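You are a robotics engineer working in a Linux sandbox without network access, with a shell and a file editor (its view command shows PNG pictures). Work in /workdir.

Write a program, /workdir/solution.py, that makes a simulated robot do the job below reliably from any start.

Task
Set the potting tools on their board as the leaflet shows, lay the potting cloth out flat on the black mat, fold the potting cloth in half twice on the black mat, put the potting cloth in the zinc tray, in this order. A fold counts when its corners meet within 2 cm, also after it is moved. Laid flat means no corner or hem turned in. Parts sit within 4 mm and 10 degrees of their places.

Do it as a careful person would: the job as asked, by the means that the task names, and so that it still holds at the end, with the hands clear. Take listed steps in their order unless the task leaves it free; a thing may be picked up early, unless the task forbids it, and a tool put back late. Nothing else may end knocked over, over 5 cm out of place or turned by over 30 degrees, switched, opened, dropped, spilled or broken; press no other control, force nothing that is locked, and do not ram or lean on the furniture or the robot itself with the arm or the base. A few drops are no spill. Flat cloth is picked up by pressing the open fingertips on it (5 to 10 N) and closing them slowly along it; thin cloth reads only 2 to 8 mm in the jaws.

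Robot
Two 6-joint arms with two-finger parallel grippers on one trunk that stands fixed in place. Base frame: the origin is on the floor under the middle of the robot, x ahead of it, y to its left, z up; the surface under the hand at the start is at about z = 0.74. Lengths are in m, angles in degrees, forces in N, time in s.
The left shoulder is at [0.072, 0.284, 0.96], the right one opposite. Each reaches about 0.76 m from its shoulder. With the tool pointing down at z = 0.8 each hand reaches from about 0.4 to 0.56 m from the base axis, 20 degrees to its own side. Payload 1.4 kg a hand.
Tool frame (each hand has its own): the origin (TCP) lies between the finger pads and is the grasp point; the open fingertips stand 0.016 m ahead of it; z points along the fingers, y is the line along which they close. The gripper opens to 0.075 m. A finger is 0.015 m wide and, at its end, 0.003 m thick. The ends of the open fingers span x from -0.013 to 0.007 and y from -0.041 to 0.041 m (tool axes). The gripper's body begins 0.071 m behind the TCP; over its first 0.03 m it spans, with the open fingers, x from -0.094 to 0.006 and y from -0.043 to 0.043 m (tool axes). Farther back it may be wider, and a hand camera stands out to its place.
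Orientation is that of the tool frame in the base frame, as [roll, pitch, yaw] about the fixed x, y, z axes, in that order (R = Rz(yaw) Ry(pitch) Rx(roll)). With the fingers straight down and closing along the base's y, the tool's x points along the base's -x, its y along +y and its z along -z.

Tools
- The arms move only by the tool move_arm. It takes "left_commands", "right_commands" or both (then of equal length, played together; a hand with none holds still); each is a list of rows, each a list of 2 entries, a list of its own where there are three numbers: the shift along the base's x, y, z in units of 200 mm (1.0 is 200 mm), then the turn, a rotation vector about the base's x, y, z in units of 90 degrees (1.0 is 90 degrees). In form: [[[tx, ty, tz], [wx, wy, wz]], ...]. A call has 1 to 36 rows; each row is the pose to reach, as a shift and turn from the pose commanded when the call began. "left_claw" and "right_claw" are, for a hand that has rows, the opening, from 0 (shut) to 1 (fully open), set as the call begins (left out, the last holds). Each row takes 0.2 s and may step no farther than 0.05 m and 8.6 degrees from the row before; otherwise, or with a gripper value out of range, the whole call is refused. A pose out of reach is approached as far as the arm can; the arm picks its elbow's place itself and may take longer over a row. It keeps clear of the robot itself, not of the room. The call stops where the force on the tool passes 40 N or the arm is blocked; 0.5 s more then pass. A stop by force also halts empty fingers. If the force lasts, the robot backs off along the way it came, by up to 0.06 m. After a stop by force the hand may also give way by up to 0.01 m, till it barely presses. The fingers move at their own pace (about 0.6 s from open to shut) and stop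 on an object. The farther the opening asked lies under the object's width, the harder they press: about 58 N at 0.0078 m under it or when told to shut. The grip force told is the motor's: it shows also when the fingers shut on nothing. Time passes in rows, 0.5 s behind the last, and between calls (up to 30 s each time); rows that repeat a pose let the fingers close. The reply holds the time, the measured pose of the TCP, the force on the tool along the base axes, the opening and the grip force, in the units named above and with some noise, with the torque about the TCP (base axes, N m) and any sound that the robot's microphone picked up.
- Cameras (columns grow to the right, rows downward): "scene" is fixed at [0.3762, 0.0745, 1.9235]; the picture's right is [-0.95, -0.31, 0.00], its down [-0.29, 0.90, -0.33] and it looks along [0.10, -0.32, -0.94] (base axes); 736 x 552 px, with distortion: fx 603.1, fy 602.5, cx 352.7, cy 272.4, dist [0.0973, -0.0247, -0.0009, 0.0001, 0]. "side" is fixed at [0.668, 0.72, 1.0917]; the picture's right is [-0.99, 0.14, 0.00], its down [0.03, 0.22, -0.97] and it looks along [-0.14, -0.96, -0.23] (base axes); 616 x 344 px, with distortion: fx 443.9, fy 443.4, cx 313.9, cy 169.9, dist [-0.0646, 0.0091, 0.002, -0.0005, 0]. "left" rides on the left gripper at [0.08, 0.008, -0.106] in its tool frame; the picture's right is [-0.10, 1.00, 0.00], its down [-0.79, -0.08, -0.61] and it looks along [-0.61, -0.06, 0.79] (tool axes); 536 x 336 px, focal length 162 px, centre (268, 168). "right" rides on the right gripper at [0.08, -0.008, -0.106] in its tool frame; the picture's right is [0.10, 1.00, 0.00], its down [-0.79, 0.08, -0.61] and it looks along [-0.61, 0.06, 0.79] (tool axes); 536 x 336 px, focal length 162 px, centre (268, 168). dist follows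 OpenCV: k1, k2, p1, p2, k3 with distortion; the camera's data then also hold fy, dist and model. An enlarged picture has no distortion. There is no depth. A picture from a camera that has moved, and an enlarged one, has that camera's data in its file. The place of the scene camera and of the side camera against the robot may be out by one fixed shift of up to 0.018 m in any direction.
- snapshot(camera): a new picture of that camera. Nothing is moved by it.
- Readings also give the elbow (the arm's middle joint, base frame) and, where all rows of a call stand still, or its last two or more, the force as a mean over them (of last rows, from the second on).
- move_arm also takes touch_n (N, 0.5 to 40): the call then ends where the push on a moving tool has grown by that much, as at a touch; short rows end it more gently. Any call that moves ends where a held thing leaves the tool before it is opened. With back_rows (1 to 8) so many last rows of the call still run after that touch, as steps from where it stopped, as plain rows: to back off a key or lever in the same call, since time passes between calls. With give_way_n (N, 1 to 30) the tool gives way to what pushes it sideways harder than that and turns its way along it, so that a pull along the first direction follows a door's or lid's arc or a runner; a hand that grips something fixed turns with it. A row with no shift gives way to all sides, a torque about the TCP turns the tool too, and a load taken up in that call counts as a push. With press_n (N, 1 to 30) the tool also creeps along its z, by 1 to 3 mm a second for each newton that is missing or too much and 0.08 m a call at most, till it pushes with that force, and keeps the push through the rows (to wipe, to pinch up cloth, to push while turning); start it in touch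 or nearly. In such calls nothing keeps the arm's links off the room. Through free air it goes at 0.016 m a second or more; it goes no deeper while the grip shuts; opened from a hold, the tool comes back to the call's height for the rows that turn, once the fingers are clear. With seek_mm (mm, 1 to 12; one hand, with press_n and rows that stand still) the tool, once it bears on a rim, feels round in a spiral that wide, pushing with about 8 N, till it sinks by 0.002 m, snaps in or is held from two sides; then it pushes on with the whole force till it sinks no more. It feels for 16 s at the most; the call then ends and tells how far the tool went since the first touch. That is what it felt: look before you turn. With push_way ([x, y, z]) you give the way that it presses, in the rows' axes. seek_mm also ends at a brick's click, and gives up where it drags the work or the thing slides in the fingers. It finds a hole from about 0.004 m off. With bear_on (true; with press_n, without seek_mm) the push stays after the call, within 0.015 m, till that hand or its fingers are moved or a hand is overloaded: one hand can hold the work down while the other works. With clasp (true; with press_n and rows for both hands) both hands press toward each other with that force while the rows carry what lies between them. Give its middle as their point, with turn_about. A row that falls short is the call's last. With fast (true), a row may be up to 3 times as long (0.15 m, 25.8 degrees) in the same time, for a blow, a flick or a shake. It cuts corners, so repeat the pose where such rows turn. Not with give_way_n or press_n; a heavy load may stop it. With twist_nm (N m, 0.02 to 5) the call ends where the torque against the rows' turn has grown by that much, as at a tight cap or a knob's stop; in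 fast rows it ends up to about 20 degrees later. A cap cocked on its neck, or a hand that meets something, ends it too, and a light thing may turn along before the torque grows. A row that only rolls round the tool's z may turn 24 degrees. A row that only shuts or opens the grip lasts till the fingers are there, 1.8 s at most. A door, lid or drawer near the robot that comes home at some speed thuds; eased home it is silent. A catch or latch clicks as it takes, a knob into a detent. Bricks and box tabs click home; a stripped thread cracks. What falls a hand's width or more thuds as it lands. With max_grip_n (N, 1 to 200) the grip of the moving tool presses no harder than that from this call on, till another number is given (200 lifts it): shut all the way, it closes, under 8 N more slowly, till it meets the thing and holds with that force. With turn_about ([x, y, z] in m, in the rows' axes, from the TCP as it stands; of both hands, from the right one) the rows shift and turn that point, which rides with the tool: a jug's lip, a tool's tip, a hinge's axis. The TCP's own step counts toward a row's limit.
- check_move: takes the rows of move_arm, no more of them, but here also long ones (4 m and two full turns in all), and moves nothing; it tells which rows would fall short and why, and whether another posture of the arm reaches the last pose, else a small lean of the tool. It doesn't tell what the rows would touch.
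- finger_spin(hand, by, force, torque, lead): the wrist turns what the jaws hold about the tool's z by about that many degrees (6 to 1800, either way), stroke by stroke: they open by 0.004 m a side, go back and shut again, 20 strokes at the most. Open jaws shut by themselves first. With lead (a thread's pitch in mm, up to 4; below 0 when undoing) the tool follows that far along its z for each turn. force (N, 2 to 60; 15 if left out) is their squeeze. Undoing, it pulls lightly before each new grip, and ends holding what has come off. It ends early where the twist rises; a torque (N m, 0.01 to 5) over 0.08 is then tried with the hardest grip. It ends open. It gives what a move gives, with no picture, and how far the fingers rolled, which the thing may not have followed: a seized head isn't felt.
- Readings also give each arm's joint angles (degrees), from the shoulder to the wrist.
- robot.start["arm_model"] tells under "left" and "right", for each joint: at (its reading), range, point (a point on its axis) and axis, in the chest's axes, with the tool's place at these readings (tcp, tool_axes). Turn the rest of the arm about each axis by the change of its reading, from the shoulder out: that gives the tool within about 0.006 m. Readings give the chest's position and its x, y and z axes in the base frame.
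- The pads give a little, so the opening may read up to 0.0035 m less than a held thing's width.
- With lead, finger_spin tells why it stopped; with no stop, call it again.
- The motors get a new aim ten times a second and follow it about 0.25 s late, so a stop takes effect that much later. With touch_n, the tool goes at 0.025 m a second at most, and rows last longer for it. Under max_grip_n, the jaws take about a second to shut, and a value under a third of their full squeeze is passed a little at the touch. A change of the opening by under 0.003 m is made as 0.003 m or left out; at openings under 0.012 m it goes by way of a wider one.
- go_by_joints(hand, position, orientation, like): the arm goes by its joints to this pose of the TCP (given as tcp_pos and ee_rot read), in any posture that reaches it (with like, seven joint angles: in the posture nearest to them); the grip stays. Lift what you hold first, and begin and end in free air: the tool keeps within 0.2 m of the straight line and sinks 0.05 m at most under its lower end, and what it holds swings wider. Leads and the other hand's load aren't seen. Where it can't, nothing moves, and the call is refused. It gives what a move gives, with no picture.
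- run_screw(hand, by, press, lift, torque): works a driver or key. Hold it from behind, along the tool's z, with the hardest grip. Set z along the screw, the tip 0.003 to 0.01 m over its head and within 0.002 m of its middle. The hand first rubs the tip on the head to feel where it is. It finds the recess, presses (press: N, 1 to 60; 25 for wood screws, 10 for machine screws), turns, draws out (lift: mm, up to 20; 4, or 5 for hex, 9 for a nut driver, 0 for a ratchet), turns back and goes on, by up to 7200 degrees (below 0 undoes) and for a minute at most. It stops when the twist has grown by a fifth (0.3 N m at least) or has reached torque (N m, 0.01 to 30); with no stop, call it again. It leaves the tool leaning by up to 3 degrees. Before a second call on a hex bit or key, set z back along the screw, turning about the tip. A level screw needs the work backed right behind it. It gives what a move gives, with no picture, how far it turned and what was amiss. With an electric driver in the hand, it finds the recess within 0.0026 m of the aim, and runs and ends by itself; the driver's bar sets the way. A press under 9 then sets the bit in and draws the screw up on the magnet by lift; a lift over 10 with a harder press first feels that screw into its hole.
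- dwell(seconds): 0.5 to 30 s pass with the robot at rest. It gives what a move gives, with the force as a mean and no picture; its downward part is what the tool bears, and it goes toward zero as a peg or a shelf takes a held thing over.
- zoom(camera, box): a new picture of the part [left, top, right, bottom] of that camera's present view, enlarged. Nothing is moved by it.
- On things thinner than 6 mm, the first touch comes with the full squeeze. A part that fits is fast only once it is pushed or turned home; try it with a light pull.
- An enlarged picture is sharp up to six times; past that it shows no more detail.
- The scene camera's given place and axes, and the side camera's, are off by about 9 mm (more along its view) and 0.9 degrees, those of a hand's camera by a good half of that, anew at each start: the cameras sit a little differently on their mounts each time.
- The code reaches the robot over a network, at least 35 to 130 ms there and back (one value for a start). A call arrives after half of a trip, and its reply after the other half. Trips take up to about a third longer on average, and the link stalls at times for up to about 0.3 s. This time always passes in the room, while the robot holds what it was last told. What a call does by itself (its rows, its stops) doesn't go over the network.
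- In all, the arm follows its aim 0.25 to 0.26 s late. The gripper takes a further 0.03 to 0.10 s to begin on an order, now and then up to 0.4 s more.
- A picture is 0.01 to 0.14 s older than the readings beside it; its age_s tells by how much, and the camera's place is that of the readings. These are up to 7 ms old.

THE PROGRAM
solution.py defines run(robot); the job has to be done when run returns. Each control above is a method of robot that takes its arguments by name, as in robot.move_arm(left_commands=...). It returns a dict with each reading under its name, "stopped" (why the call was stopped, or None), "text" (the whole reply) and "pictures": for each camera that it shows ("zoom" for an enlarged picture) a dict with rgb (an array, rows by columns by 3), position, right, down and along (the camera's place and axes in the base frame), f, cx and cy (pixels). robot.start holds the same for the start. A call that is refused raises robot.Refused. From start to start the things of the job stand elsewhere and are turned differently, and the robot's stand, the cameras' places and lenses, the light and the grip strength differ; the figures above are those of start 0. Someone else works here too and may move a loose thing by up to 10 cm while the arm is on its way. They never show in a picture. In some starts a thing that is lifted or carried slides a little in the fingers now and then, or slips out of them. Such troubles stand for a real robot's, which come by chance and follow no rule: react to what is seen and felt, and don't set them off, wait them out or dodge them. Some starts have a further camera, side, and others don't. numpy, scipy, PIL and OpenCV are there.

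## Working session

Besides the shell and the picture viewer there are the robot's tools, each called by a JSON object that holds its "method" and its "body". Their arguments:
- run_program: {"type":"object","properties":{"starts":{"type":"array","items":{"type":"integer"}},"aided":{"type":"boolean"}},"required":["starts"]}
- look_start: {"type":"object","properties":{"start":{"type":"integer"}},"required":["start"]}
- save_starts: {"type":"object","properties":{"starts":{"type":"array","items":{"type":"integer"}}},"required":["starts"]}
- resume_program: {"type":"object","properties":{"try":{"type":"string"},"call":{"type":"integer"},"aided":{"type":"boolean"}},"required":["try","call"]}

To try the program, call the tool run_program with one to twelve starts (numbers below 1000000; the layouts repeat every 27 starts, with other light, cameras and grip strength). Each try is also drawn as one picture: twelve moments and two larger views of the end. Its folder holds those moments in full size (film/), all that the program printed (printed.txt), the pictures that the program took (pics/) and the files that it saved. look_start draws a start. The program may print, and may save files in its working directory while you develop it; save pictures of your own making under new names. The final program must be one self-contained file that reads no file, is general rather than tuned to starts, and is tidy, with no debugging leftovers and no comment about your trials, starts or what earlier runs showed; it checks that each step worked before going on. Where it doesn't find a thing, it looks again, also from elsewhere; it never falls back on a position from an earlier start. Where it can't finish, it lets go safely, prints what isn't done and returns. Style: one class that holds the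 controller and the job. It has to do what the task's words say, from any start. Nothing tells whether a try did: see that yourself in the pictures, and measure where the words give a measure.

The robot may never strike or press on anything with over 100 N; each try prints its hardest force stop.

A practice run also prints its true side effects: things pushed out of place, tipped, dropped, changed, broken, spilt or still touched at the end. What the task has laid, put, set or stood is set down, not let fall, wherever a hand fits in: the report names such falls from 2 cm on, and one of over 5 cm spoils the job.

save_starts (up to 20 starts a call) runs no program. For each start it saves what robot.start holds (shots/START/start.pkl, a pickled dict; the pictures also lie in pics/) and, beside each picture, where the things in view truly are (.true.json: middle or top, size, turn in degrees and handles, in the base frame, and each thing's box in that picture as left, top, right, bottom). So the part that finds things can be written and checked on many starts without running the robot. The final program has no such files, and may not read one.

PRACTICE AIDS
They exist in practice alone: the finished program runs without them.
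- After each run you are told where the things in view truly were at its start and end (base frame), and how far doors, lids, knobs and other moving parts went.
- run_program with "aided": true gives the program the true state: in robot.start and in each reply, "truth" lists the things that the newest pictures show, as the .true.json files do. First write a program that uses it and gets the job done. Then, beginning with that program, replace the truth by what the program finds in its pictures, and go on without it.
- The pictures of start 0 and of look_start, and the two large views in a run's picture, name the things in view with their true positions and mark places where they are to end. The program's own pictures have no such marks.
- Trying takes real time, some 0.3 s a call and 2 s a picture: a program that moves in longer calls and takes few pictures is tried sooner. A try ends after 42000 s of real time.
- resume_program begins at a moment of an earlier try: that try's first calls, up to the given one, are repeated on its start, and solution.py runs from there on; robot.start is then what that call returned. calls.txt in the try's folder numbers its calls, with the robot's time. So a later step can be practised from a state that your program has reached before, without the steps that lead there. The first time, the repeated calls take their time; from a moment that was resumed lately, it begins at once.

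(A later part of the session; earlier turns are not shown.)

```bash
cd /workdir && cat src/f_items.py
```

```text
# ---------------------------------------------------------------- the potting tools

def lathed(profile, sides=32):
    """Corner points of a body turned about z; the profile lists heights and radii in mm."""
    angles = (np.arange(sides) + 0.5) * 2 * math.pi / sides
    return np.array([[r * math.cos(a), r * math.sin(a), z] for z, r in profile for a in angles]) / 1000


def lying(points):
    return points[:, [2, 0, 1]]


def flat_head(outline, thick):
    """Corner points of a tool's head from half of its outline, in mm."""
    return np.array([[x, s * y, z * thick / 2] for x, y in outline for s in (1, -1) for z in (1, -1)]) / 1000


def wires(*lines):
    """Convex pieces of wire along polylines, in mm."""
    return [np.vstack([box_corners(p, 1.1) for p in ends]) / 1000 for line in lines for ends in zip(line, line[1:])]


def stands(T):
    return T[2, 2] > 0.5


def spout_turned(cam, T):
    """A bottle's pose turned half round if its spout shows better, as a dark line, on the other side."""
    def darkness(P):
        middle = project(cam, apply(P, np.linspace(SPOUT[:6].mean(0), SPOUT[6:].mean(0), 8)[3:] - BOTTLE_GRIP * UP))
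        across = unit((middle[-1] - middle[0])[::-1] * [1, -1]) * 0.001 * cam.f[0] / norm(P[:3, 3] - cam.T[:3, 3])
        tones = np.log(sample(cam.image, middle + np.arange(-6, 7)[:, None, None] * across).mean(2) + 8)
        line, sides = tones[4:9].min(0), np.minimum(tones[:3].max(0), tones[-3:].max(0))
        return (np.clip(sides - line, 0, 0.8) - 0.5 * line).mean()

    return max(T, slid(T, [0, 0, math.pi]), key=darkness)


def head_turned(cam, T):
    """A tool's pose turned end for end if its shaft shows at the other end of the handle."""
    def streaks(P):
        strip = apply(P, box_grid((0.051, 0), (0.008, 0.012), 0.001)).reshape(17, -1, 3)
        return np.abs(np.diff(np.log(sample(cam.image, project(cam, strip)).mean((0, 2)) + 8))).sum()

    return max(T, slid(T, [0, 0, math.pi]), key=streaks)


def kit_item(name, seat, parts, **traits):
    """A thing made of convex (colour, points) parts; the first is the one by which it is found."""
    item = NS(name=name, seat=pose(p=seat), parts=[NS(colour=c, points=p) for c, p in parts], solids=[], **traits)
    points = []
    for part in item.parts:
        low, high = part.points.min(0), part.points.max(0)
        half = (high - low) / 2
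        radius = half[:2].min() * item.upright
        item.solids.append(solid(pose(p=low + half), half - [radius, radius, 0], radius))
        lattice = np.array(list(itertools.product(*(np.linspace(a, b, math.ceil((b - a) / 0.02) + 1) for a, b in zip(low, high)))))
        points.append(lattice - np.maximum(distance_to(item.solids[-1], lattice), 0)[:, None]
                      * np.array([unit((p - low - half) * [1, 1, 0]) for p in lattice]))
    item.bulk = np.concatenate(points)
    return item


def upright(name, step, well, parts, grip_height, width, force, pointed=lambda cam, T: T):
    """A round thing; its frame lies on its axis, at the height where it is gripped."""
    grasps = [pose(R, 0.003 * R[:, 0]) for yaw in np.radians(np.arange(0, 360, 15))
              for R in (hand_axes(yaw, lean) for lean in np.radians([-26, -14, 0, 12, 24, 33, 41, 47, 52]))]
    raising = [pose(TOPPLED.T @ hand_axes(math.pi * (lean > 0), lean)) for lean in np.radians([-33, -29, -25, 34, 38, 42, 46])]
    turning = [pose(TOPPLED.T @ hand_axes(yaw, lean)) for yaw in (0, math.pi) for lean in np.radians([-24, -12, 0, 12, 24, 36])]
    parts = [(colour, points - grip_height * UP) for colour, points in parts]
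    return kit_item(name, [*well, grip_height - WELL_DEPTH], parts, step=step, upright=True, rest=grip_height, width=width, force=force,
                    opening=width + 0.014, sway=0.17, grasps=np.array(grasps), raising=np.array(raising), turning=np.array(turning),
                    tilts=np.eye(4)[None], pointed=pointed, other_holds=[])


def tool_hold(x, width, depth):
    """How a lying tool is gripped this far from the middle of its handle, with the fingertips so deep under its axis."""
    grasps = [pose(R, [x, 0, abs(R[2, 0]) * 0.006 - depth] - R @ FINGERTIP) for yaw in (0, math.pi)
              for R in (hand_axes(yaw, lean) for lean in np.radians(np.arange(-24, 41, 8)))]
    return {"grasps": np.array(grasps), "width": width, "opening": 1.15 * width + 0.0083, "depth": depth}


def hand_tool(name, step, head, blade, eighths=(0, 1, -1, 2), head_colour="grey+black", neck=0.004):
    """A tool with an eight-sided handle; its frame lies in the middle of that, with x toward its head.

    Its blade shows by which of these eighths of a turn it lies rolled over. Its other holds serve where something lies
    against it, or where a hand only reaches it askew, so that the closing fingers have to turn it."""
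    tag = name.split()[0]
    others = [tool_hold(-0.026, 0.018, 0.004), tool_hold(0.03, 0.018, 0.004), tool_hold(0.05, neck, 0.0065)]
    others += [{**tool_hold(0.0, 0.018, 0.004), "opening": gap, "tilts": np.array([pose(turn(a * UP)) for a in (-skew, skew)])}
               for skew, gap in ((0.5, 0.046), (0.95, 0.07))]
    parts = [("pale" if tag == "white" else tag, lying(lathed([(-39, 7), (-36, 9.74), (36, 9.74), (39, 7)], 8)))]
    parts += [(head_colour, head[0])] + [(None, points) for points in head[1:]]
    tilts = [pose(turn([a, 0, 0]), [0, -0.009 * a, 0.011 * abs(a)]) for a in np.radians([0, -7, 7, -13, 13, -18, 18])]
    return kit_item(name, [SLOT_X, TAGS[tag] + 0.001, 0.009 - SLOT_DEPTH], parts, step=step, upright=False, rest=0.009, force=25,
                    sway=0.42, tilts=np.array(tilts), pointed=head_turned, other_holds=others, **tool_hold(0.008, 0.018, 0.004),
                    blade=NS(parts=[NS(colour=head_colour, points=points) for points in blade]), eighths=eighths)


def shaft(end):
    return lying(lathed([(41, 1.9), (end, 1.9)], 8))


WELL_DEPTH, SLOT_DEPTH = 0.012, 0.006
RIB, RIB_WIDTH = np.array([SLOT_X - 0.024, -0.009, -0.004]), 0.02
BOTTLE_GRIP = 0.061
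TOPPLED, NEARLY_RAISED = turn([0, math.pi / 2, 0]), pose(turn([0, 0.19, 0]), 0.003 * UP)
BRISTLES = flat_head([(62, 8), (99, 11), (102, 0)], 5)
SPOUT = np.vstack([lying(lathed([(1, 2)], 6)) + [0, 0, 0.1145], lying(lathed([(19, 1.8)], 6)) + [0, 0, 0.1235]])
# The number after each name is its step on the leaflet.
KIT = [
    upright("air blower", 2, (0.041, 0.136), [
        ("orange", lathed([(13, 17), (18, 20.3), (23, 22.5), (30, 24.2), (39, 24.6), (48, 24.0), (55, 21.5), (73, 7.3)])),
        ("black", lathed([(0, 17.5), (13, 17.5)])), ("black", lathed([(73, 7.3), (82, 3)], 12)),
        ("black", lathed([(82, 3), (111, 1.7)], 8))], 0.046, 0.049, 10),
    upright("squeeze bottle", 2, (-0.043, 0.136), [
        ("grey", lathed([(0, 19.5), (2.5, 21), (64, 21), (80, 11)])), ("black", lathed([(80, 11), (91, 11), (97, 3)], 16)),
        ("black", lathed([(97, 2), (112, 2)], 6)), ("black", SPOUT)], BOTTLE_GRIP, 0.042, 10, spout_turned),
    upright("twine spool", 3, (0.041, 0.066), [
        ("tan", lathed([(45, 19), (50, 19)])), ("tan", lathed([(5, 17.7), (45, 17.7)])), ("tan", lathed([(0, 19), (5, 19)]))],
        0.036, 0.036, 16),
    upright("powder tub", 3, (-0.043, 0.066), [
        ("green", lathed([(36.3, 25), (46, 25), (47, 24)])), ("green+grey", lathed([(0, 23), (2, 23.8), (36.3, 24.2)]))],
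        0.036, 0.05, 14),
    hand_tool("white fork", 4, [shaft(72), flat_head([(72, 7), (107, 7)], 2)], [flat_head([(71, 2), (76, 7), (106, 6.3)], 2)]),
    hand_tool("purple dibber", 4, [shaft(90), shaft(103)], [], (0,)),
    hand_tool("blue brush", 5, [BRISTLES, flat_head([(39, 8), (62, 8)], 6)], [BRISTLES], head_colour="wood+tan", neck=0.016),
    hand_tool("yellow rake", 5, [shaft(74), flat_head([(74, 13), (104, 13)], 18) + [0, 0, 0.003]],
              wires(*([(76, 0, 0), (87, y, 0), (100, y, 0), (104, y, 10)] for y in (-10, 0, 10))), (0, 1, -1, 2, -2, 3, -3, 4)),
    hand_tool("red spade", 5, [shaft(59), flat_head([(60, 11), (106, 11)], 3)], [flat_head([(61, 11), (93, 11), (107, 2.5)], 2)]),
]


def convex_outline(cam, T, part):
    """The part's corner points that make its outline in this camera, in order, and their pixels."""
    pixels = project(cam, apply(T, part.points)).astype(np.float32)
    hull = cv2.convexHull(pixels, returnPoints=False)[:, 0]
    return part.points[hull], pixels[hull]


def silhouette(cam, T, item, step=0.0025):
    """The stretches of an item's coloured parts' outlines that its other parts leave in view."""
    eye = apply(inverse(T), cam.T[:3, 3])
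    outlines = [convex_outline(cam, T, part) for part in item.parts]
    edges = []
    for part, (corners, _) in zip(item.parts, outlines):
        if part.colour is None:
            continue
        sides = np.roll(corners, -1, 0) - corners
        lengths = np.linalg.norm(np.cross(sides, unit(corners[0] - eye)), axis=1) + 1e-9
        at = np.arange(step / 2, lengths.sum(), step)
        k = np.searchsorted(lengths.cumsum(), at)
        points = corners[k] + sides[k] * (1 - (lengths.cumsum()[k] - at) / lengths[k])[:, None]
        tangents, normals = sides[k] / np.linalg.norm(sides[k], axis=1)[:, None], np.cross(sides[k], points - eye)
        normals /= (np.linalg.norm(normals, axis=1) * np.sign(((points - part.points.mean(0)) * normals).sum(1)))[:, None]
        beside, shown = project(cam, apply(T, points + 0.0008 * normals)), np.ones(len(points), bool)
        for other, (_, hull) in zip(item.parts, outlines):
            in_front = norm(other.points.mean(0) - eye) < norm(part.points.mean(0) - eye)
            if other is not part and (in_front or (other.colour or "-")[:5] == part.colour[:5]):
                shown &= [cv2.pointPolygonTest(hull, tuple(u), False) < 0 for u in beside.tolist()]
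        edges.append(edge(points[shown], normals[shown], part.colour, tangents=tangents[shown]))
    return [e for e in edges if len(e.points)]


def outline_scores(cam, edges, poses, depth):
    """How well an outline shows at each of the poses, judged at this depth on either side of it."""
    total, weight = np.zeros(len(poses)), 1e-9
    for e in edges:
        image, rarity = likeness(cam, e.inside), np.exp(4 * (e.normals @ e.normals.T - 1)).sum(1) ** -0.8
        rarity *= math.sqrt(len(rarity)) / rarity.sum() * (1 if e is edges[0] else 0.6)
        weight += rarity.sum()
        for i in range(0, len(poses), 8000):
            inner, outer = (project(cam, placed(poses[i:i + 8000], e.points + s * depth * e.normals)) for s in (-1, 1))
            total[i:i + 8000] += stands_out(*(sample(m, side) for m in (image, cam.image) for side in (inner, outer))) @ rarity
    return total / weight


def poses_round(T, axes, ranges, steps):
    """A lattice of poses round one: turns about its origin, then shifts, along the axes."""
    counts = [round(r / s) if s else 0 for r, s in zip(ranges, steps)]
    v = np.array(list(itertools.product(*(range(-n, n + 1) for n in counts)))) * steps
    poses = np.tile(T, (len(v), 1, 1))
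    poses[:, :3, :3] = Rotation.from_rotvec(v[:, :3] @ axes.T).as_matrix() @ T[:3, :3]
    poses[:, :3, 3] += v[:, 3:] @ axes.T
    return poses


def match_item(cam, item, poses, steps, axes=np.eye(3), doubt=lambda poses: 0.0):
    """The pose where an item's outline shows best, less the doubt about it, sought in a lattice with these steps and refined."""
    steps, scores, best = np.array(steps), np.zeros(len(poses)), []
    kinds = np.unique(poses[:, :3, :3].round(1).reshape(-1, 9), axis=0, return_inverse=True)[1].ravel()
    for kind in range(kinds.max() + 1):
        alike = poses[kinds == kind]
        scores[kinds == kind] = outline_scores(cam, silhouette(cam, alike[len(alike) // 2], item, 0.007), alike, 0.6 * steps[3])
    scores -= doubt(poses)
    while len(best) < 8 and scores.max() > -9:
        best.append(poses[scores.argmax()])
        scores[np.linalg.norm(poses[:, :3, 3] - best[-1][:3, 3], axis=1) < steps[3] * (0.5 + 0.5 * len(best))] = -9
    for steps in (steps / 2, steps / 4):
        trials = np.array([poses_round(T, axes, steps, steps) for T in best])
        scores = np.array([outline_scores(cam, silhouette(cam, T, item, 0.004), t, max(0.001, 0.7 * steps[3])) - doubt(t)
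                           for T, t in zip(best, trials)])
        best = trials[np.arange(len(best)), scores.argmax(1)]
    return best[scores.max(1).argmax()]


def fit_item(cam, item, T, spread, axes=np.eye(3), start=None):
    """Fits an item's pose to a picture; the spread is of its turn and shift from T along the axes. Quality runs from 0 to 1."""
    def moved(v):
        return nudged(T, np.r_[axes @ v[:3], axes @ v[3:]])

    def views(v):
        return [(cam, moved(v), lambda: silhouette(cam, moved(v), item), None)]

    scale = 0.001 * cam.f[0] / apply(inverse(cam.T), T[:3, 3])[2]
    start = None if start is None else (pose_change(T, start)[::-1] @ axes).ravel()
    fit = fit_outlines(views, spread, [math.ceil(r * scale) for r in (1.6, 1, 0.6)], start, max(0.8, 0.4 * scale))
    fit.pose = moved(fit.v)
    fit.quality = (fit.share + outline_scores(cam, silhouette(cam, fit.pose, item), fit.pose[None], 0.0015)[0]) / 2
    return fit


def spot_item(cam, item, T, spread, axes=np.eye(3)):
    """Seeks and fits an item round a pose; the spread is of its turn and shift along the axes."""
    def doubt(poses):
        turns = Rotation.from_matrix(poses[:, :3, :3] @ T[:3, :3].T).as_rotvec()
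        return 0.02 * ((np.hstack([turns @ axes, (poses[:, :3, 3] - T[:3, 3]) @ axes]) / spread) ** 2).sum(1)

    spread, steps = np.array(spread), np.repeat([0.09, 0.003], 3)
    steps[spread < 0.4 * steps] = 0
    found = match_item(cam, item, poses_round(T, axes, 2.7 * spread, steps), steps, axes, doubt)
    return max((fit_item(cam, item, T, spread, axes, start) for start in (found, T)), key=lambda f: f.quality - doubt(f.pose[None])[0])


def rolled(angle):
    return pose(turn([angle, 0, 0]))


def tines_raised(cam, T):
    """How much more clearly the rake's tines show as lines that bend up than as lines that bend down; it takes a view from the side."""
    eye, poses, scores = apply(inverse(T), cam.T[:3, 3]), poses_round(T, T[:3, :3], [0, 0, 0.02, 0.004, 0, 0], [0, 0, 0.004, 0.001, 0, 0]), []
    for ends in (((88, 0, 0), (99, 0, 0)), ((101, 0, 3), (104, 0, 10)), ((101, 0, -3), (104, 0, -10))):
        lines = np.vstack([np.linspace(*ends, 6) + [0, y, 0] for y in (-10, 0, 10)]) / 1000
        beside = 0.002 * unit(np.cross(np.subtract(*ends), eye - lines.mean(0)))
        left, middle, right = (np.log(sample(cam.image, project(cam, placed(poses, lines + s * beside))).mean(2) + 30) for s in (-1, 0, 1))
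        ridge = np.abs(middle - np.median([left, middle, right], 0))
        scores.append((ridge / (ridge + 0.1)).mean(1))
    return ((scores[0] + scores[1]).max() - (scores[0] + scores[2]).max()) * (abs(eye[1]) > 0.35 * abs(eye[2]))


def roll_scores(cam, item, T):
    """How sharply the outline of a tool's blade shows for each of the ways in which the tool may lie."""
    scores = []
    for P in (T @ rolled(k * math.pi / 4) for k in item.eighths):
        edges, poses = silhouette(cam, P, item.blade, 0.001), poses_round(P, T[:3, :3], [0, 0, 0.02, 0.002, 0, 0], [0, 0, 0.004, 0.001, 0, 0])
        inner, outer = (sample(cam.image, project(cam, placed(poses, np.vstack([e.points + depth * e.normals for e in edges]))))
                        for depth in (-0.0004, 0.0004))
        step = np.linalg.norm((inner - outer) / (inner + outer + 60), axis=2)
        scores.append((step / (step + 0.1)).mean(1).max() + (0.4 * tines_raised(cam, P) if 4 in item.eighths else 0.0))
    return np.array(scores)


def squashed(item, closing, gap):
    """An item as it looks when jaws that close along this axis of its own have pressed it to their gap."""
    main, by = item.parts[0], min(0.0, (gap + 0.001) / item.width - 1)
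    main = NS(colour=main.colour, points=main.points + by * np.outer(main.points @ closing, closing))
    return NS(**{**vars(item), "parts": [main] + item.parts[1:]})


def pale_bar(cam, poses):
    """How clearly a handle shows at each of the poses that is lighter or warmer than the ground on all its sides."""
    if "warmth" not in cam.maps:
        cam.maps["warmth"] = cv2.blur(cam.tones[..., 2] + 2 * (cam.tones[..., 0] - cam.tones[..., 1]), (3, 3))
    axis, scores = box_grid((0, 0), (0.03, 0), 0.01), []
    ends = np.array([[-0.047, 0, 0], [0.048, 0.008, 0], [0.048, -0.008, 0]])
    for i in range(0, len(poses), 8000):
        top, *round_it = (project(cam, placed(poses[i:i + 8000], points)) for points in (axis + 0.005 * UP, axis + [0, 0.015, 0], axis - [0, 0.015, 0], ends))
        inner, left, right, beyond = (sample(cam.maps["warmth"], pixels) for pixels in (top, *round_it))
        sides = (np.clip((inner - np.maximum(left, right)) / 0.12, 0, 1) * sample(likeness(cam, "pale"), top)).mean(1)
        scores.append(sides * (0.4 + 0.6 * np.clip((inner[:, [0, -1, -1]] - beyond) / 0.12, 0, 1).mean(1)))
    return np.concatenate(scores)


def fit_from_afar(cam, item, T):
    """Fits an item that rests at about this pose, and tells which way it points."""
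    spread = np.array([1e-4, 1e-4, 1e-4 if item.upright and stands(T) else 0.05, 0.003, 0.003, 1e-4])
    fit = fit_item(cam, item, T, spread)
    fit = fit_item(cam, item, item.pointed(cam, fit.pose) if stands(T) else fit.pose, spread)
    if item.parts[0].colour == "pale":
        fit.quality = 0.6 * fit.quality + 0.4 * pale_bar(cam, fit.pose[None])[0]
    return fit


def seek_item(cam, item, ground, known, toppled=False):
    """Seeks an item over the ground (n x 3) where it may be; gives its fit, or None. A round one keeps its known heading."""
    colour, base = item.parts[0].colour, TOPPLED if toppled else np.eye(3)
    places = ground + (item.width / 2 if toppled else item.rest) * UP
    if len(places):
        places = places[sample(likeness(cam, colour), project(cam, places + item.parts[0].points.mean(0) * (not toppled))[None])[0] > 0.4]
    if not len(places):
        return None
    yaws = np.arange(0, 360, 20) if toppled else [0] if item.upright else np.arange(-90, 90, 7.5)
    poses = level_poses(places, heading(known[:, 0]) + np.radians(yaws), base)
    groups = [poses]
    if colour == "pale":
        groups, poses = [], poses[np.argsort(-pale_bar(cam, poses))[:600]]
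        while len(poses) and len(groups) < 4:
            near = np.linalg.norm(poses[:, :3, 3] - poses[0, :3, 3], axis=1) < 0.035
            groups, poses = groups + [poses[near][:12]], poses[~near]
    steps = [0, 0, 0.35 if toppled else 0.14 * (not item.upright), 0.004, 0.004, 0]
    return max((fit_from_afar(cam, item, match_item(cam, item, group, steps)) for group in groups), key=lambda fit: fit.quality)


def better(fit, other):
    """The better of two fits of an item, either of which may be None; it takes more to believe that it has toppled."""
    return max((f for f in (fit, other) if f), key=lambda f: f.quality + 0.06 * stands(f.pose), default=None)


STAND_OFF, LIFT_Z = pose(p=[0, 0, -0.07]), TABLE_Z + 0.04
# How far out and up a carried item may leave its direct, low way.
DETOURS = np.array(sorted([(0.0, -0.009), *itertools.product(np.arange(-7, 6) * 0.035, np.arange(6) * 0.027)], key=norm))


def balls_at(points, radius):
    return np.column_stack([points, np.full(len(points), radius)])


def cheapest_route(costs, detours):
    """Which detour to take at each step, from none to none or a dip, by their costs (steps x detours); and the total."""
    change = np.linalg.norm(detours[:, None] - detours, axis=2)
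    change = 3 * change + 100 * (change > 0.066)
    totals, backs = costs[0] + 100 * (np.arange(len(detours)) > 1), []
    for row in costs[1:]:
        backs.append((totals + change).argmin(1))
        totals = (totals + change).min(1) + row
    route = [totals[:2].argmin()]
    for back in backs[::-1]:
        route.insert(0, back[route[0]])
    return route, float(totals[:2].min())
```

```bash
cd /workdir && sed -n 1,150p runs/089_start135/dev.txt | cut -c1-200; ls runs/089_start135 | head -80
```

```text
survey 0.93
calib 2.2
   board share 0.98 [ 0. -0.]
   seek squeeze bottle 0.79 True err [-4 -3  1] -1 tilt 0
   seek air blower 0.84 True err [-5 -4  1] -1 tilt 0
   seek twine spool 0.91 True err [-4 -2  0] -1 tilt 0
   seek powder tub 0.88 True err [-4 -3  1] -1 tilt 0
   seek purple dibber 0.68 True err [-5 -2  0] -1 tilt 0
   seek blue brush 0.77 True err [-6 -2  0] -0 tilt 0
   seek yellow rake 0.81 True err [-4 -1  0] -1 tilt 0
   seek red spade 0.82 True err [-6 -2  0] -0 tilt 0
   seek white fork 0.82 True err [-10  -6   1] -1 tilt 0
   seat 0.50 172 [ 0.1  0.1 -0.  -1.   3.2 -4. ] sd [3.2 2.3 1. ]
   pull left [-130.   81.    0.] cost 0.3 lean 44
   rim 0.0192 [-0.4 -2.5  3. ]
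   haul left [-130.   81.    0.] miss 8.7 [ 2.6 -0.   0.1  7.1 -9.  -1.4] [5.8, 4.0, 1.3]
   board share 0.87 [-114.2  103.8]
   board share 0.87 [0.1 0. ]
MOVE air blower right relay cost 4.9 lean 12 h 0.825 to [ 0.41 -0.16] t 124 
   look right 0.77 0.62 [ 1.1 -4.2  3.1] err [-4 -8  4] -1 tilt 0
   [stop] 85 stopped in row 2 (right hand): the force on the tool passed its limit 
   grip right 0.0426 [[-11.7, 0.9, -11.2], [-0.1, -2.9, -0.1]]
   in hand 0.75 0.63 [[-0.2, 0.1, 11.8], [0.1, -0.4, 0.0]] err [ 2 -3  4] -1 tilt 2
   down [[-0.4, -1.8, 3.2], [-0.4, 0.4, -0.1]] [-0.1, 0.2, 11.0]
MOVE air blower left seat cost 2.0 lean 41 h 0.851 to [0.69 0.17] t 159 
   look left 0.87 0.83 [-1.9 -1.8  3.2] err [ 2 -5  3] -1 tilt 0
   grip left 0.0437 [[2.4, 2.4, 5.4], [-0.2, 0.6, 0.9]]
   in hand 0.70 0.58 [[-1.5, 0.2, 1.1], [-0.1, -3.6, 0.0]] err [ 0 -7 -3] -3 tilt 1
   seat 0.93 265 [ 0.6  0.2 -0.2 -3.9  0.7 -5.1] sd [1.  0.6 0.5]
   [short] 118 of reach, approached as far as the arm can: row 1 (row 1: the arm is stretched; short by 0.007 m and 1.0 degrees) right_tcp_pos: [0.0175, -0.5433, 0.9948] right_ee_rot: [179.7, 10.0, 79
   down [[1.8, -1.2, -0.2], [-0.3, -0.7, 0.0]] [1.3, 0.9, 3.2]
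   seat 0.92 347 [ 0.7  0.1  0.  -2.6  4.1 -4. ] sd [1.2 0.7 0.6]
   sits 0.85 0.75 [[2.1, -0.0, 1.4], [0.1, -0.3, 0.0]] TRUE [ 3.3  0.1 -0.8] 1 tilt 0
===== air blower True TRUE [ 3.3  0.1 -0.8] 1 tilt 0
   board share 0.87 [-0.  0.]
   tray moved [-2.5 -5. ]
MOVE squeeze bottle right relay cost 3.1 lean 12 h 0.840 to [ 0.38 -0.1 ] t 206 
   look right 0.75 0.67 [-1.1 -3.4  4.5] err [-6 -6  5] -1 tilt 0
   grip right 0.0426 [[0.2, 0.4, 0.8], [0.1, 0.2, 0.0]]
   in hand 0.42 0.29 [[0.4, -0.2, 0.3], [-0.1, 1.0, -0.0]] err [ 4 -6 -1] -1 tilt 4
   down [[-1.0, 0.6, -0.1], [0.2, -0.0, 0.1]] [0.1, -0.3, 6.2]
MOVE squeeze bottle left seat cost 0.9 lean 24 h 0.867 to [0.61 0.21] t 236 
   look left 0.84 0.84 [-3.9 -0.5  2.9] err [ 1 -5  3] -5 tilt 0
   grip left 0.0413 [[0.3, 0.1, -1.9], [0.1, -0.3, 0.2]]
   in hand 0.91 0.82 [[-2.1, 0.1, -0.8], [0.1, 0.1, 0.0]] err [ 1 -5 -2] -2 tilt 0
   seat 0.88 309 [ 0.6  0.  -0.5 -3.7  0.9 -4. ] sd [2.3 2.3 1.9]
   down [[-0.4, 0.5, 0.7], [-0.0, -0.0, 0.2]] [0.5, 0.2, 4.6]
   seat 0.90 287 [ 0.5 -0.  -0.2 -2.   3.4 -4. ] sd [2.4 2.3 2. ]
   sits 0.83 0.76 [[-0.5, 0.7, 2.0], [0.1, -0.4, 0.0]] TRUE [ 0.4  0.2 -0.8] -0 tilt 0
===== squeeze bottle True TRUE [ 0.4  0.2 -0.8] -0 tilt 0
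   board share 0.88 [ 0. -0.]
MOVE twine spool right relay cost 5.6 lean 12 h 0.815 to [ 0.41 -0.13] t 279 
   look right 0.92 0.76 [ 1.4 -1.8  3.8] err [-2 -4  4] -1 tilt 0
   grip right 0.0354 [[0.5, -0.6, 0.0], [0.1, -0.0, 0.3]]
   in hand 0.95 0.84 [[-1.0, -0.3, 1.4], [-0.1, -0.3, 0.0]] err [ 2 -3  2] -1 tilt 1
   down [[-1.2, 1.0, 0.9], [-0.2, 0.1, 0.3]] [-0.5, -1.3, 4.5]
MOVE twine spool left seat cost 3.3 lean 41 h 0.814 to [0.66 0.11] t 306 
   look left 0.97 0.96 [-2.1 -1.5  3.6] err [ 1 -6  4] -2 tilt 0
   grip left 0.036 [[-1.3, 0.5, -1.0], [-0.0, -0.1, 0.1]]
   in hand 0.78 0.81 [[1.8, 0.3, -2.4], [0.1, 3.6, -0.0]] err [ 3 -6 -4] -2 tilt 1
   seat 0.90 165 [ 0.6  0.3 -0.2 -3.5  1.4 -4.1] sd [0.7 0.4 0.5]
   down [[1.3, -0.4, -1.4], [-0.1, -0.5, 0.0]] [-1.7, 0.7, 1.7]
   seat 0.71 198 [ 0.5  0.3 -0.1 -3.   1.4 -2.6] sd [1.4 0.8 0.7]
   sits 0.81 0.78 [[0.1, -0.3, 0.4], [0.0, 0.2, -0.0]] TRUE [-0.2 -0.9 -0.8] -0 tilt 0
===== twine spool True TRUE [-0.2 -0.9 -0.8] -0 tilt 0
   board share 0.88 [-0.  0.]
MOVE powder tub right relay cost 3.4 lean -0 h 0.816 to [ 0.38 -0.07] t 350 
   look right 0.70 0.52 [-0.  -1.6  2.5] err [-4 -4  4] -1 tilt 0
   grip right 0.0477 [[-0.2, -1.6, -0.8], [0.0, -0.1, -0.1]]
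   in hand 0.90 0.90 [[-2.4, -0.3, 4.9], [-0.1, -1.0, 0.0]] err [ 3 -4  4] -1 tilt 1
   down [[-2.1, 0.6, 2.8], [0.1, -0.0, 0.5]] [-1.6, -1.3, 4.8]
MOVE powder tub left seat cost 0.9 lean -14 h 0.817 to [0.59 0.14] t 375 
   look left 0.96 0.96 [-1.8 -3.1  2.7] err [ 1 -6  2] -0 tilt 0
   grip left 0.0484 [[-0.6, 1.3, -0.5], [-0.1, -0.1, 0.1]]
   in hand 0.70 0.59 [[0.3, 0.1, -1.0], [-0.0, 0.0, 0.0]] err [ 1 -6 -1] 0 tilt 1
   seat 0.79 186 [ 0.3 -0.1 -0.7 -3.  -0.2 -3.2] sd [0.7 0.5 0.8]
   down [[1.0, 0.6, 1.6], [0.5, -0.3, 0.1]] [-0.6, -0.4, 2.7]
   seat 0.76 221 [ 0.3 -0.2 -0.5 -1.9  0.9 -2. ] sd [0.6 0.6 0.8]
   sits 0.83 0.73 [[-0.1, 0.7, 0.4], [-0.7, 0.6, -0.0]] TRUE [ 0.2  1.6 -0.3] -1 tilt 0
===== powder tub True TRUE [ 0.2  1.6 -0.3] -1 tilt 0
   board share 0.88 [0.1 0. ]
MOVE white fork right relay cost 6.6 lean 8 h 0.802 to [ 0.41 -0.13] t 421 
   look right 0.62 0.53 [-0.6 -3.2  2.2] err [-10  -9   3] -1 tilt 0
   floor -2.0 of 12.0 [-0.4, 3.3, 5.1]
   grip right 0.0174 [[-0.0, 0.2, -2.7], [-0.1, -0.1, -0.2]]
   in hand 0.30 0.25 [[-0.1, 0.5, -2.5], [0.0, -0.2, -0.0]] err [-1  1  1] -1 tilt 1
   down [[0.1, -1.1, 0.8], [-0.3, 0.0, -0.3]] [0.1, 0.1, 3.5]
MOVE white fork left seat cost 4.4 lean 24 h 0.829 to [0.57 0.09] t 456 
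   look left 0.88 0.88 [ 2.3 -6.5  0.7] err [ 1 -6  1] -0 tilt 0
   floor 4.0 of 12.0 [-4.2, 4.9, 2.3]
   grip left 0.0169 [[-2.3, -0.2, -2.8], [-0.1, -0.2, 0.0]]
   in hand 0.57 0.53 [[2.4, -0.2, 3.4], [0.0, 2.1, 0.1]] err [-1 -6  0] -0 tilt 7
   seat 0.90 245 [ 0.5  0.1 -0.3 -3.3  0.2 -2.8] sd [1.6 0.8 0.4]
   down [[-0.7, 0.7, -0.1], [0.1, -0.1, -0.0]] [-0.9, 1.2, 2.2]
   seat 0.93 242 [ 0.4  0.  -0.2 -2.1  0.5 -1.7] sd [1.6 0.9 0.5]
   sits 0.78 0.75 [[0.5, 1.1, 0.6], [-0.3, 0.1, 0.0]] TRUE [ 0.9  1.  -1.8] -0 tilt 7
===== white fork True TRUE [ 0.9  1.  -1.8] -0 tilt 7
   board share 0.87 [ 0.  -0.1]
   tray moved [0.  2.5]
   stay white fork 0.48 [ 1.  3. -0.] 0 err [ 4 -4  2] -1 tilt 7
MOVE purple dibber right relay cost 4.6 lean -0 h 0.801 to [ 0.41 -0.1 ] t 504 
   look right 0.82 0.71 [-2.9 -5.6  2.6] err [-8 -7  3] -1 tilt 0
   floor -2.0 of 12.0 [-0.8, 0.0, 5.4]
   grip right 0.0174 [[1.4, 0.5, 0.7], [-0.2, -0.1, -0.0]]
   in hand 0.55 0.54 [[-1.3, 0.1, -3.1], [-0.0, 0.3, -0.2]] err [ 0 -2  4] -1 tilt 2
   down [[0.3, -0.0, -1.1], [-0.2, -0.2, -0.1]] [-0.5, 0.6, 3.1]
MOVE purple dibber left seat cost 2.5 lean 24 h 0.802 to [0.55 0.06] t 543 
   look left 0.87 0.75 [ 2.2 -2.1  0.2] err [ 2 -6  0] -1 tilt 0
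   floor 4.0 of 12.0 [-4.8, 3.8, 3.5]
   grip left 0.0174 [[1.5, 1.4, 0.4], [-0.2, 0.3, -0.0]]
   in hand 0.75 0.70 [[-0.8, 0.4, 1.5], [-0.0, 0.4, -0.1]] err [ 0 -5 -1] -0 tilt 2
   seat 0.94 204 [ 0.4  0.1 -0.2 -2.6  0.1 -2.9] sd [1.5 1.  0.4]
   down [[0.0, -0.2, 4.2], [-0.1, -0.2, 0.1]] [-1.5, 1.1, 4.3]
   seat 0.92 228 [ 0.4 -0.  -0.3 -1.8  0.  -1.6] sd [1.5 0.9 0.5]
   sits 0.86 0.69 [[0.2, 0.5, 0.3], [-0.0, 0.4, 0.1]] TRUE [ 0.4  0.8 -0.8] -0 tilt 0
===== purple dibber True TRUE [ 0.4  0.8 -0.8] -0 tilt 0
   board share 0.86 [ 0.1 -0.1]
   tray moved [2.5 0. ]
   stay purple dibber 0.47 [-2.  2. -0.] 0 err [ 1 -5  1] -0 tilt 0
   stay white fork 0.52 [-1.  4. -0.] 0 err [ 2 -3  2] -1 tilt 7
MOVE blue brush right relay cost 6.7 lean -16 h 0.802 to [ 0.38 -0.1 ] t 588 
   look right 0.74 0.59 [ 0.1 -2.7  2.6] err [-5 -5  3] -1 tilt 0
   floor -2.6 of 12.0 [-2.1, 6.1, 3.9]
   grip right 0.0174 [[0.1, -0.2, 0.5], [-0.1, -0.2, -0.3]]
   in hand 0.66 0.61 [[-4.2, -0.4, -2.2], [0.0, 2.2, 0.4]] err [ 1 -3  5] -0 tilt 1
   down [[1.9, 1.3, 2.3], [0.3, -0.5, -0.0]] [-1.3, -0.7, 4.9]
MOVE blue brush left seat cost 2.4 lean 24 h 0.802 to [0.53 0.02] t 622 
   look left 0.00 0.00 [0. 0. 0.] err [-13  82   0] 1 tilt 0
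   look left 0.00 0.00 [0. 0. 0.] err [-13  82   0] 1 tilt 0
===== blue brush False TRUE [ -46.5 -246.2  -12.8] -18 tilt 0
   board share 0.85 [-0.  0.]
   tray moved [0. 0.]
   stay purple dibber 0.48 [-2.  2. -0.] 0 err [ 1 -5  1] -0 tilt 0
   seek blue brush None 
   seek blue brush None 
   seek blue brush None 
   seek blue brush None 
   seek blue brush None 
   seek blue brush 0.01 True err [ 329 -170   -1] -43 tilt 0
   seek blue brush 0.71 True err [ 0 -4 -1] -0 tilt 0
   stay white fork 0.49 [-1.  4. -0.] 0 err [ 2 -3  2] -1 tilt 7
MOVE yellow rake right relay cost 3.1 lean -0 h 0.801 to [ 0.53 -0.19] t 643 
   look right 0.80 0.60 [-3.6 -6.2  2.4] err [-8 -7  3] -1 tilt 0
   floor -1.9 of 12.0 [-0.7, 1.2, 7.3]
   grip right 0.0174 [[1.0, 0.1, 1.0], [0.1, 0.1, -0.1]]
   in hand 0.64 0.52 [[-2.7, -0.2, -0.2], [-0.0, 0.5, 0.3]] err [ 0 -4  5] -1 tilt 2
   down [[1.3, 0.0, 0.6], [-0.0, -0.4, 0.0]] [-1.1, -0.3, 3.1]
MOVE yellow rake right seat cost 0.9 lean 16 h 0.802 to [ 0.52 -0.02] t 680 
   look right 0.94 0.85 [ 1.8 -4.6  0.7] err [ 2 -8  1] -1 tilt 0
   floor 3.6 of 12.0 [-0.7, 0.6, 4.0]
calls.txt
dev.txt
film
film.png
p_000_area.pkl
p_001_area.pkl
p_002_area.pkl
p_003_area.pkl
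p_004_area.pkl
p_005_area.pkl
p_006_area.pkl
p_007_area.pkl
p_008_area.pkl
p_009_area.pkl
p_010_area.pkl
p_011_area.pkl
p_012_area.pkl
p_013_area.pkl
pics
printed.txt
solution.py
```

```bash
cd /workdir && sed -n 200,330p runs/089_start135/dev.txt | cut -c1-200; cat runs/089_start135/printed.txt | tail -20; sed -n 215,268p src/k_items.py
```

```text
   stay white fork 0.47 [ 1.  3. -0.] 0 err [ 4 -4  2] -1 tilt 7
MOVE blue brush left seat cost 3.6 lean 24 h 0.829 to [0.53 0.02] t 794 
   look left 0.76 0.61 [ 1.1 -3.7  0.8] err [ 1 -8  0] -1 tilt 0
   look left 0.81 0.77 [-2.3  0.5  0.5] err [-1 -7  0] -1 tilt 0
   roll None [72. 42. 54. 44.] err [ 1 -8  0] -1 tilt 0
   floor 2.3 of 12.0 [-4.7, 4.4, 3.4]
   grip left 0.0171 [[2.0, 0.6, -1.0], [-0.1, 0.6, -0.2]]
   in hand 0.80 0.78 [[-2.0, -0.0, -3.0], [0.0, 0.0, 0.1]] err [ 0 -6  0] -1 tilt 3
   seat 0.94 134 [ 0.2  0.1 -0.1 -1.8 -0.4 -2. ] sd [1.6 1.1 0.6]
   down [[-0.2, -1.0, -0.3], [-0.2, -0.1, -0.1]] [-1.1, 0.6, 2.3]
   seat 0.96 153 [ 0.3  0.  -0.1 -1.2 -0.6 -1.3] sd [1.5 1.1 0.7]
   sits 0.87 0.83 [[0.2, 0.1, 0.3], [0.4, 0.2, -0.2]] TRUE [ 2.  -0.  -0.8] -0 tilt 0
===== blue brush True TRUE [ 2.  -0.  -0.8] -0 tilt 0
   board share 0.80 [-0.1  0. ]
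   tray moved [-2.5  0. ]
   stay purple dibber 0.48 [-2.  2. -0.] 0 err [ 1 -5  1] -0 tilt 0
   stay blue brush 0.58 [ 1. -0. -0.] 0 err [ 3 -5  1] -1 tilt 0
   seek red spade 0.83 True err [-5 -3  6] -0 tilt 45
   stay white fork 0.48 [ 1.  3. -0.] 0 err [ 4 -4  2] -1 tilt 7
MOVE red spade right relay cost 4.0 lean 16 h 0.802 to [ 0.41 -0.13] t 840 
   look right 0.87 0.78 [-5.8 -8.1  3.9] err [-11 -11   9] -1 tilt 45
   look right 0.93 0.85 [ 2.8 -0.3  2.5] err [ -8 -11  12] 0 tilt 45
   roll 1 [ 33. 106.  36.  41.] err [-11 -11   9] -1 tilt 45
   floor -1.3 of 12.0 [-1.1, 3.6, 5.1]
   grip right 0.0 [[-4.9, 7.1, -10.5], [-0.8, -0.6, -0.0]]
===== red spade False TRUE [  37.8 -842.6  -15.8] 71 tilt 45
   board share 0.79 [ 0.1 -0. ]
   stay purple dibber 0.52 [1. 0. 0.] 0 err [ 4 -6  1] -0 tilt 0
   stay blue brush 0.55 [ 1. -0. -0.] 0 err [ 3 -5  1] -1 tilt 0
   stay red spade 0.82 [6. 8. 0.] 1 err [-6 -3  6] -0 tilt 45
   seek red spade 0.82 True err [-6 -3  6] -0 tilt 45
   stay white fork 0.51 [-1.  3. -0.] 0 err [ 1 -4  2] -0 tilt 7
MOVE red spade right relay cost 4.0 lean 16 h 0.802 to [ 0.41 -0.13] t 867 
   look right 0.85 0.75 [-5.4 -8.2  3.8] err [-11 -11   9] -1 tilt 45
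   look right 0.90 0.78 [ 2.3 -0.7  2.6] err [ -9 -12  12] 0 tilt 45
   roll 1 [ 34. 104.  35.  43.] err [-11 -11   9] -1 tilt 45
   floor -1.5 of 12.0 [-1.9, 6.9, 4.3]
   grip right 0.0 [[-0.4, 0.5, 0.1], [0.4, 0.1, -0.1]]
===== red spade False TRUE [  39.2 -843.1  -15.8] 71 tilt 45
   board share 0.80 [-0.  0.]
   stay purple dibber 0.52 [-2.  1. -0.] 0 err [ 1 -5  1] -0 tilt 0
   stay blue brush 0.55 [ 1. -0. -0.] 0 err [ 3 -5  1] -1 tilt 0
   stay red spade 0.86 [ 6.  7. -0.] 1 err [-6 -3  5] -0 tilt 45
   seek red spade 0.86 True err [-6 -3  5] -0 tilt 45
   stay white fork 0.47 [-1.  3. -0.] 0 err [ 1 -4  2] -0 tilt 7
MOVE red spade right relay cost 4.1 lean 16 h 0.802 to [ 0.41 -0.13] t 891 
   look right 0.88 0.76 [-2.7 -7.5  3.6] err [ -9 -10   9] -1 tilt 45
   look right 0.90 0.82 [-0.  -0.6  2.7] err [ -9 -11  12] 0 tilt 45
   roll 1 [ 31. 104.  36.  43.] err [ -9 -10   9] -1 tilt 45
   floor -1.7 of 12.0 [-0.6, 2.0, 5.4]
   grip right 0.0 [[-11.7, 9.9, -17.7], [-1.6, -1.4, 0.6]]
===== red spade False TRUE [  42.2 -845.1  -15.8] 71 tilt 45
   board share 0.80 [-0.1  0. ]
   stay purple dibber 0.48 [-2.  2. -0.] 0 err [ 1 -5  1] 0 tilt 0
   stay blue brush 0.57 [ 1. -0. -0.] 0 err [ 2 -5  1] -1 tilt 0
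   stay red spade 0.85 [5. 5. 0.] 0 err [-5 -2  6] -0 tilt 45
   seek red spade 0.86 True err [-5 -2  5] -0 tilt 45
   stay white fork 0.51 [-1.  4. -0.] 0 err [ 2 -3  2] -1 tilt 7
MOVE red spade right relay cost 4.1 lean 16 h 0.802 to [ 0.41 -0.13] t 918 
   look right 0.91 0.85 [-3.6 -7.3  4.1] err [ -9 -10  10] -1 tilt 45
   look right 0.92 0.82 [ 0.6 -1.1  2.5] err [ -8 -11  12] 0 tilt 45
   roll 1 [ 30. 106.  35.  43.] err [ -9 -10  10] -1 tilt 45
   floor -1.2 of 12.0 [0.7, -0.5, 6.4]
   grip right 0.0 [[-9.5, 10.5, -17.4], [-1.6, -1.0, 0.2]]
===== red spade False TRUE [  43.5 -845.6  -15.8] 71 tilt 45
   board share 0.80 [ 0. -0.]
   tray moved [0. 0.]
   stay purple dibber 0.50 [-2.  2. -0.] 0 err [ 1 -5  1] -0 tilt 0
   stay blue brush 0.56 [ 1. -0. -0.] 0 err [ 2 -5  1] -1 tilt 0
   stay red spade 0.84 [ 4.  6. -0.] 1 err [-5 -3  5] -0 tilt 45
   seek red spade 0.84 True err [-5 -3  5] -0 tilt 45
   stay white fork 0.47 [-1.  4. -0.] 0 err [ 1 -3  2] -1 tilt 7
MOVE red spade right relay cost 4.5 lean 24 h 0.802 to [ 0.5  -0.22] t 944 
   look right 0.94 0.88 [-4.8 -7.8  4.3] err [-10 -11  10] -1 tilt 45
   look right 0.90 0.78 [ 1.4 -1.   2.2] err [ -9 -12  12] 0 tilt 45
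   roll 1 [ 33. 100.  34.  44.] err [-10 -11  10] -1 tilt 45
   floor -0.7 of 12.0 [-1.3, 5.9, 2.5]
   grip right 0.0151 [[-4.6, 5.7, -3.3], [-0.7, -0.6, 0.5]]
   [stop] 659 stopped in row 4 (right hand): the held thing left the tool; the comma
   LOST 0.0
===== red spade False TRUE [  47.2 -847.   -15.8] 73 tilt 45
   board share 0.80 [0.  0.1]
   stay purple dibber 0.52 [1. 0. 0.] 0 err [ 4 -6  1] -0 tilt 0
   stay blue brush 0.54 [ 1. -0. -0.] 0 err [ 2 -5  1] -1 tilt 0
   stay white fork 0.49 [-2.  3. -0.] 0 err [ 1 -4  2] -0 tilt 7
   shove left [  86. -107.    0.] cost 0.7 lean 24 share 0.80 184
   haul left [  94. -117.    0.] miss 6.0 [ 0.1  0.  -0.8 -3.8  0.4  0.6] [-5.6, 1.5, 0.8]
   board share 0.88 [110.6 -69.4]
   tray moved [-2.5  0. ]
UNDONE ['setting the tools on their board', 'laying out and folding the cloth and putting it in the tray']
END ['[-2.4  1.2 -0.8] 4 tilt 0', '[-1.6 -0.1 -0.8] 9 tilt 0', '[-0.3  0.4 -0.8] 2 tilt 0', '[ 1.   0.5 -0.3] 2 tilt 0', '[-0.8  1.3 -0.8] -0 tilt 0', '[-0.8  0.6 -0.8] -0 tilt 0', '[-0.5  0.8 -0.8] -
real {'go_by_joints': 7, 'move_arm': 767, 'snapshot': 39, 'zoom': 67} cpu 48
        lifted = self.eased(hand, pose(p=0.04 * UP) @ T, item.sway)
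        stations = np.concatenate([T, T @ blend(np.eye(4), STAND_OFF, 0.5), T @ STAND_OFF, self.hover_over(hand, T), lifted])
        slack, room = self.pose_quality(hand, stations, item.opening, (item.name, "table", OTHER[hand], "board" * int(floor == BOARD_Z)))
        slack, room = slack.reshape(5, -1).min(0), room.reshape(5, -1).min(0)
        room = np.minimum(room, lowest(T, item.opening, 0.025) - floor - 0.004)
        reach = np.linalg.norm(T[:, :2, 3] - SHOULDER[hand][:2], axis=1)
        return ((1.5 if item.upright else 5) * (1 + T[:, 2, 2]) + 4 * np.maximum(reach - 0.5, 0) + 5 * np.maximum(0.25 - slack, 0)
                + 100 * np.maximum(0.02 - room, 0) + 50 * ((slack < 0.03) | (room < 0.001)))

    def best_places(self, hand, item, places, costs, grasps):
        """For each grasp, the least cost of access to one of an item's poses, with that pose's own cost; and that pose."""
        cost = self.access_cost(hand, item, np.repeat(places, len(grasps), 0), np.tile(grasps, (len(places), 1, 1)))
        cost = cost.reshape(-1, len(grasps)) + costs[:, None]
        return cost.min(0), places[cost.argmin(0)]

    def best_tilts(self, hand, item, P, grasps, dislike=12):
        """For each grasp, the cost of access to an item's pose, and that pose rolled as suits the hand best."""
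        return self.best_places(hand, item, P @ item.tilts, dislike * item.tilts[:, 2, 1] ** 2, grasps)

    def plan_lift(self, hand, item, A, B, grasp):
        """Tool poses that swing an item from over one pose to over another, round or over what stands between; and their cost."""
        out = np.array([A, B])[:, :2, 3] - SHOULDER[hand][:2]
        bearing, radius = np.arctan2(out[:, 1], out[:, 0]), np.linalg.norm(out, axis=1)
        spin = np.diff(bearing + wrap(np.array([heading((P @ grasp)[:, 1]) for P in (A, B)]) - math.pi / 2 - bearing))[0]
        s = np.pad(np.linspace(0, 1, 2 + int(max(norm(out[1] - out[0]) / 0.035, abs(spin) / 0.2))), 3, "edge")
        turns = np.array([pose(turn(spin * x * UP)) @ blend(A, pose(turn(-spin * UP)) @ B, x) for x in s])

        def tools(steps, detours):
            P, at = turns[steps], np.interp(s[steps], (0, 1), bearing)
            xy = SHOULDER[hand][:2] + ((np.interp(s[steps], (0, 1), radius) + detours[:, 0]) * [np.cos(at), np.sin(at)]).T
            P[:, :3, 3] = lift_to(xy, LIFT_Z + item.rest + detours[:, 1])
            return self.eased(hand, P @ grasp, item.sway), np.linalg.norm(xy[:, None] - SHOULDER[hand][:2] - out, axis=2).min(1)

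        for detours in (DETOURS[:1], DETOURS):
            T, from_end = tools(np.repeat(np.arange(len(s)), len(detours)), np.tile(detours, (len(s), 1)))
            slack, room = self.pose_quality(hand, T, item.width, (item.name, OTHER[hand]), balls_at(apply(inverse(grasp), item.bulk), 0.002))
            wanted = np.minimum(0.004 + 0.3 * from_end, 0.018)
            costs = (np.maximum(0.15 - slack, 0) + 60 * np.maximum(wanted - room, 0) + 50 * (room < 0.4 * wanted)).reshape(len(s), -1)
            if costs.sum() < 0.1:
                break
        route, cost = cheapest_route(costs + np.maximum(detours[:, 1], -30 * detours[:, 1]), detours)
        chosen = ndimage.gaussian_filter1d(detours[route], 0.6, axis=0)
        chosen[[0, -1]] = detours[route][[0, -1]]
        moves = np.r_[True, (np.abs(np.diff(np.column_stack([s, chosen]), axis=0)) > 1e-3).any(1)]
        return list(tools(np.nonzero(moves)[0], chosen[moves])[0]), cost

    def relay_places(self, item, tip):
        """Poses at which an item, so tipped, can be set down on free ground, and their costs."""
        spots = lift_to(self.ground.origin + 0.01 * np.argwhere(self.ground.room[::3, ::3] > 0.035) * 3, MAT_Z + item.rest)
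        spots = spots[np.max([np.linalg.norm(spots - SHOULDER[h], axis=1) for h in HANDS], 0) < 0.72]
        S = level_poses(spots, np.radians(np.arange(0, 360, 20)))
        room = map_value(self.ground, self.ground.room, placed(S @ tip, item.bulk[::3])).min(1, initial=1)
        return S[room > 0.015], 25 * np.maximum(0.06 - room[room > 0.015], 0)
```

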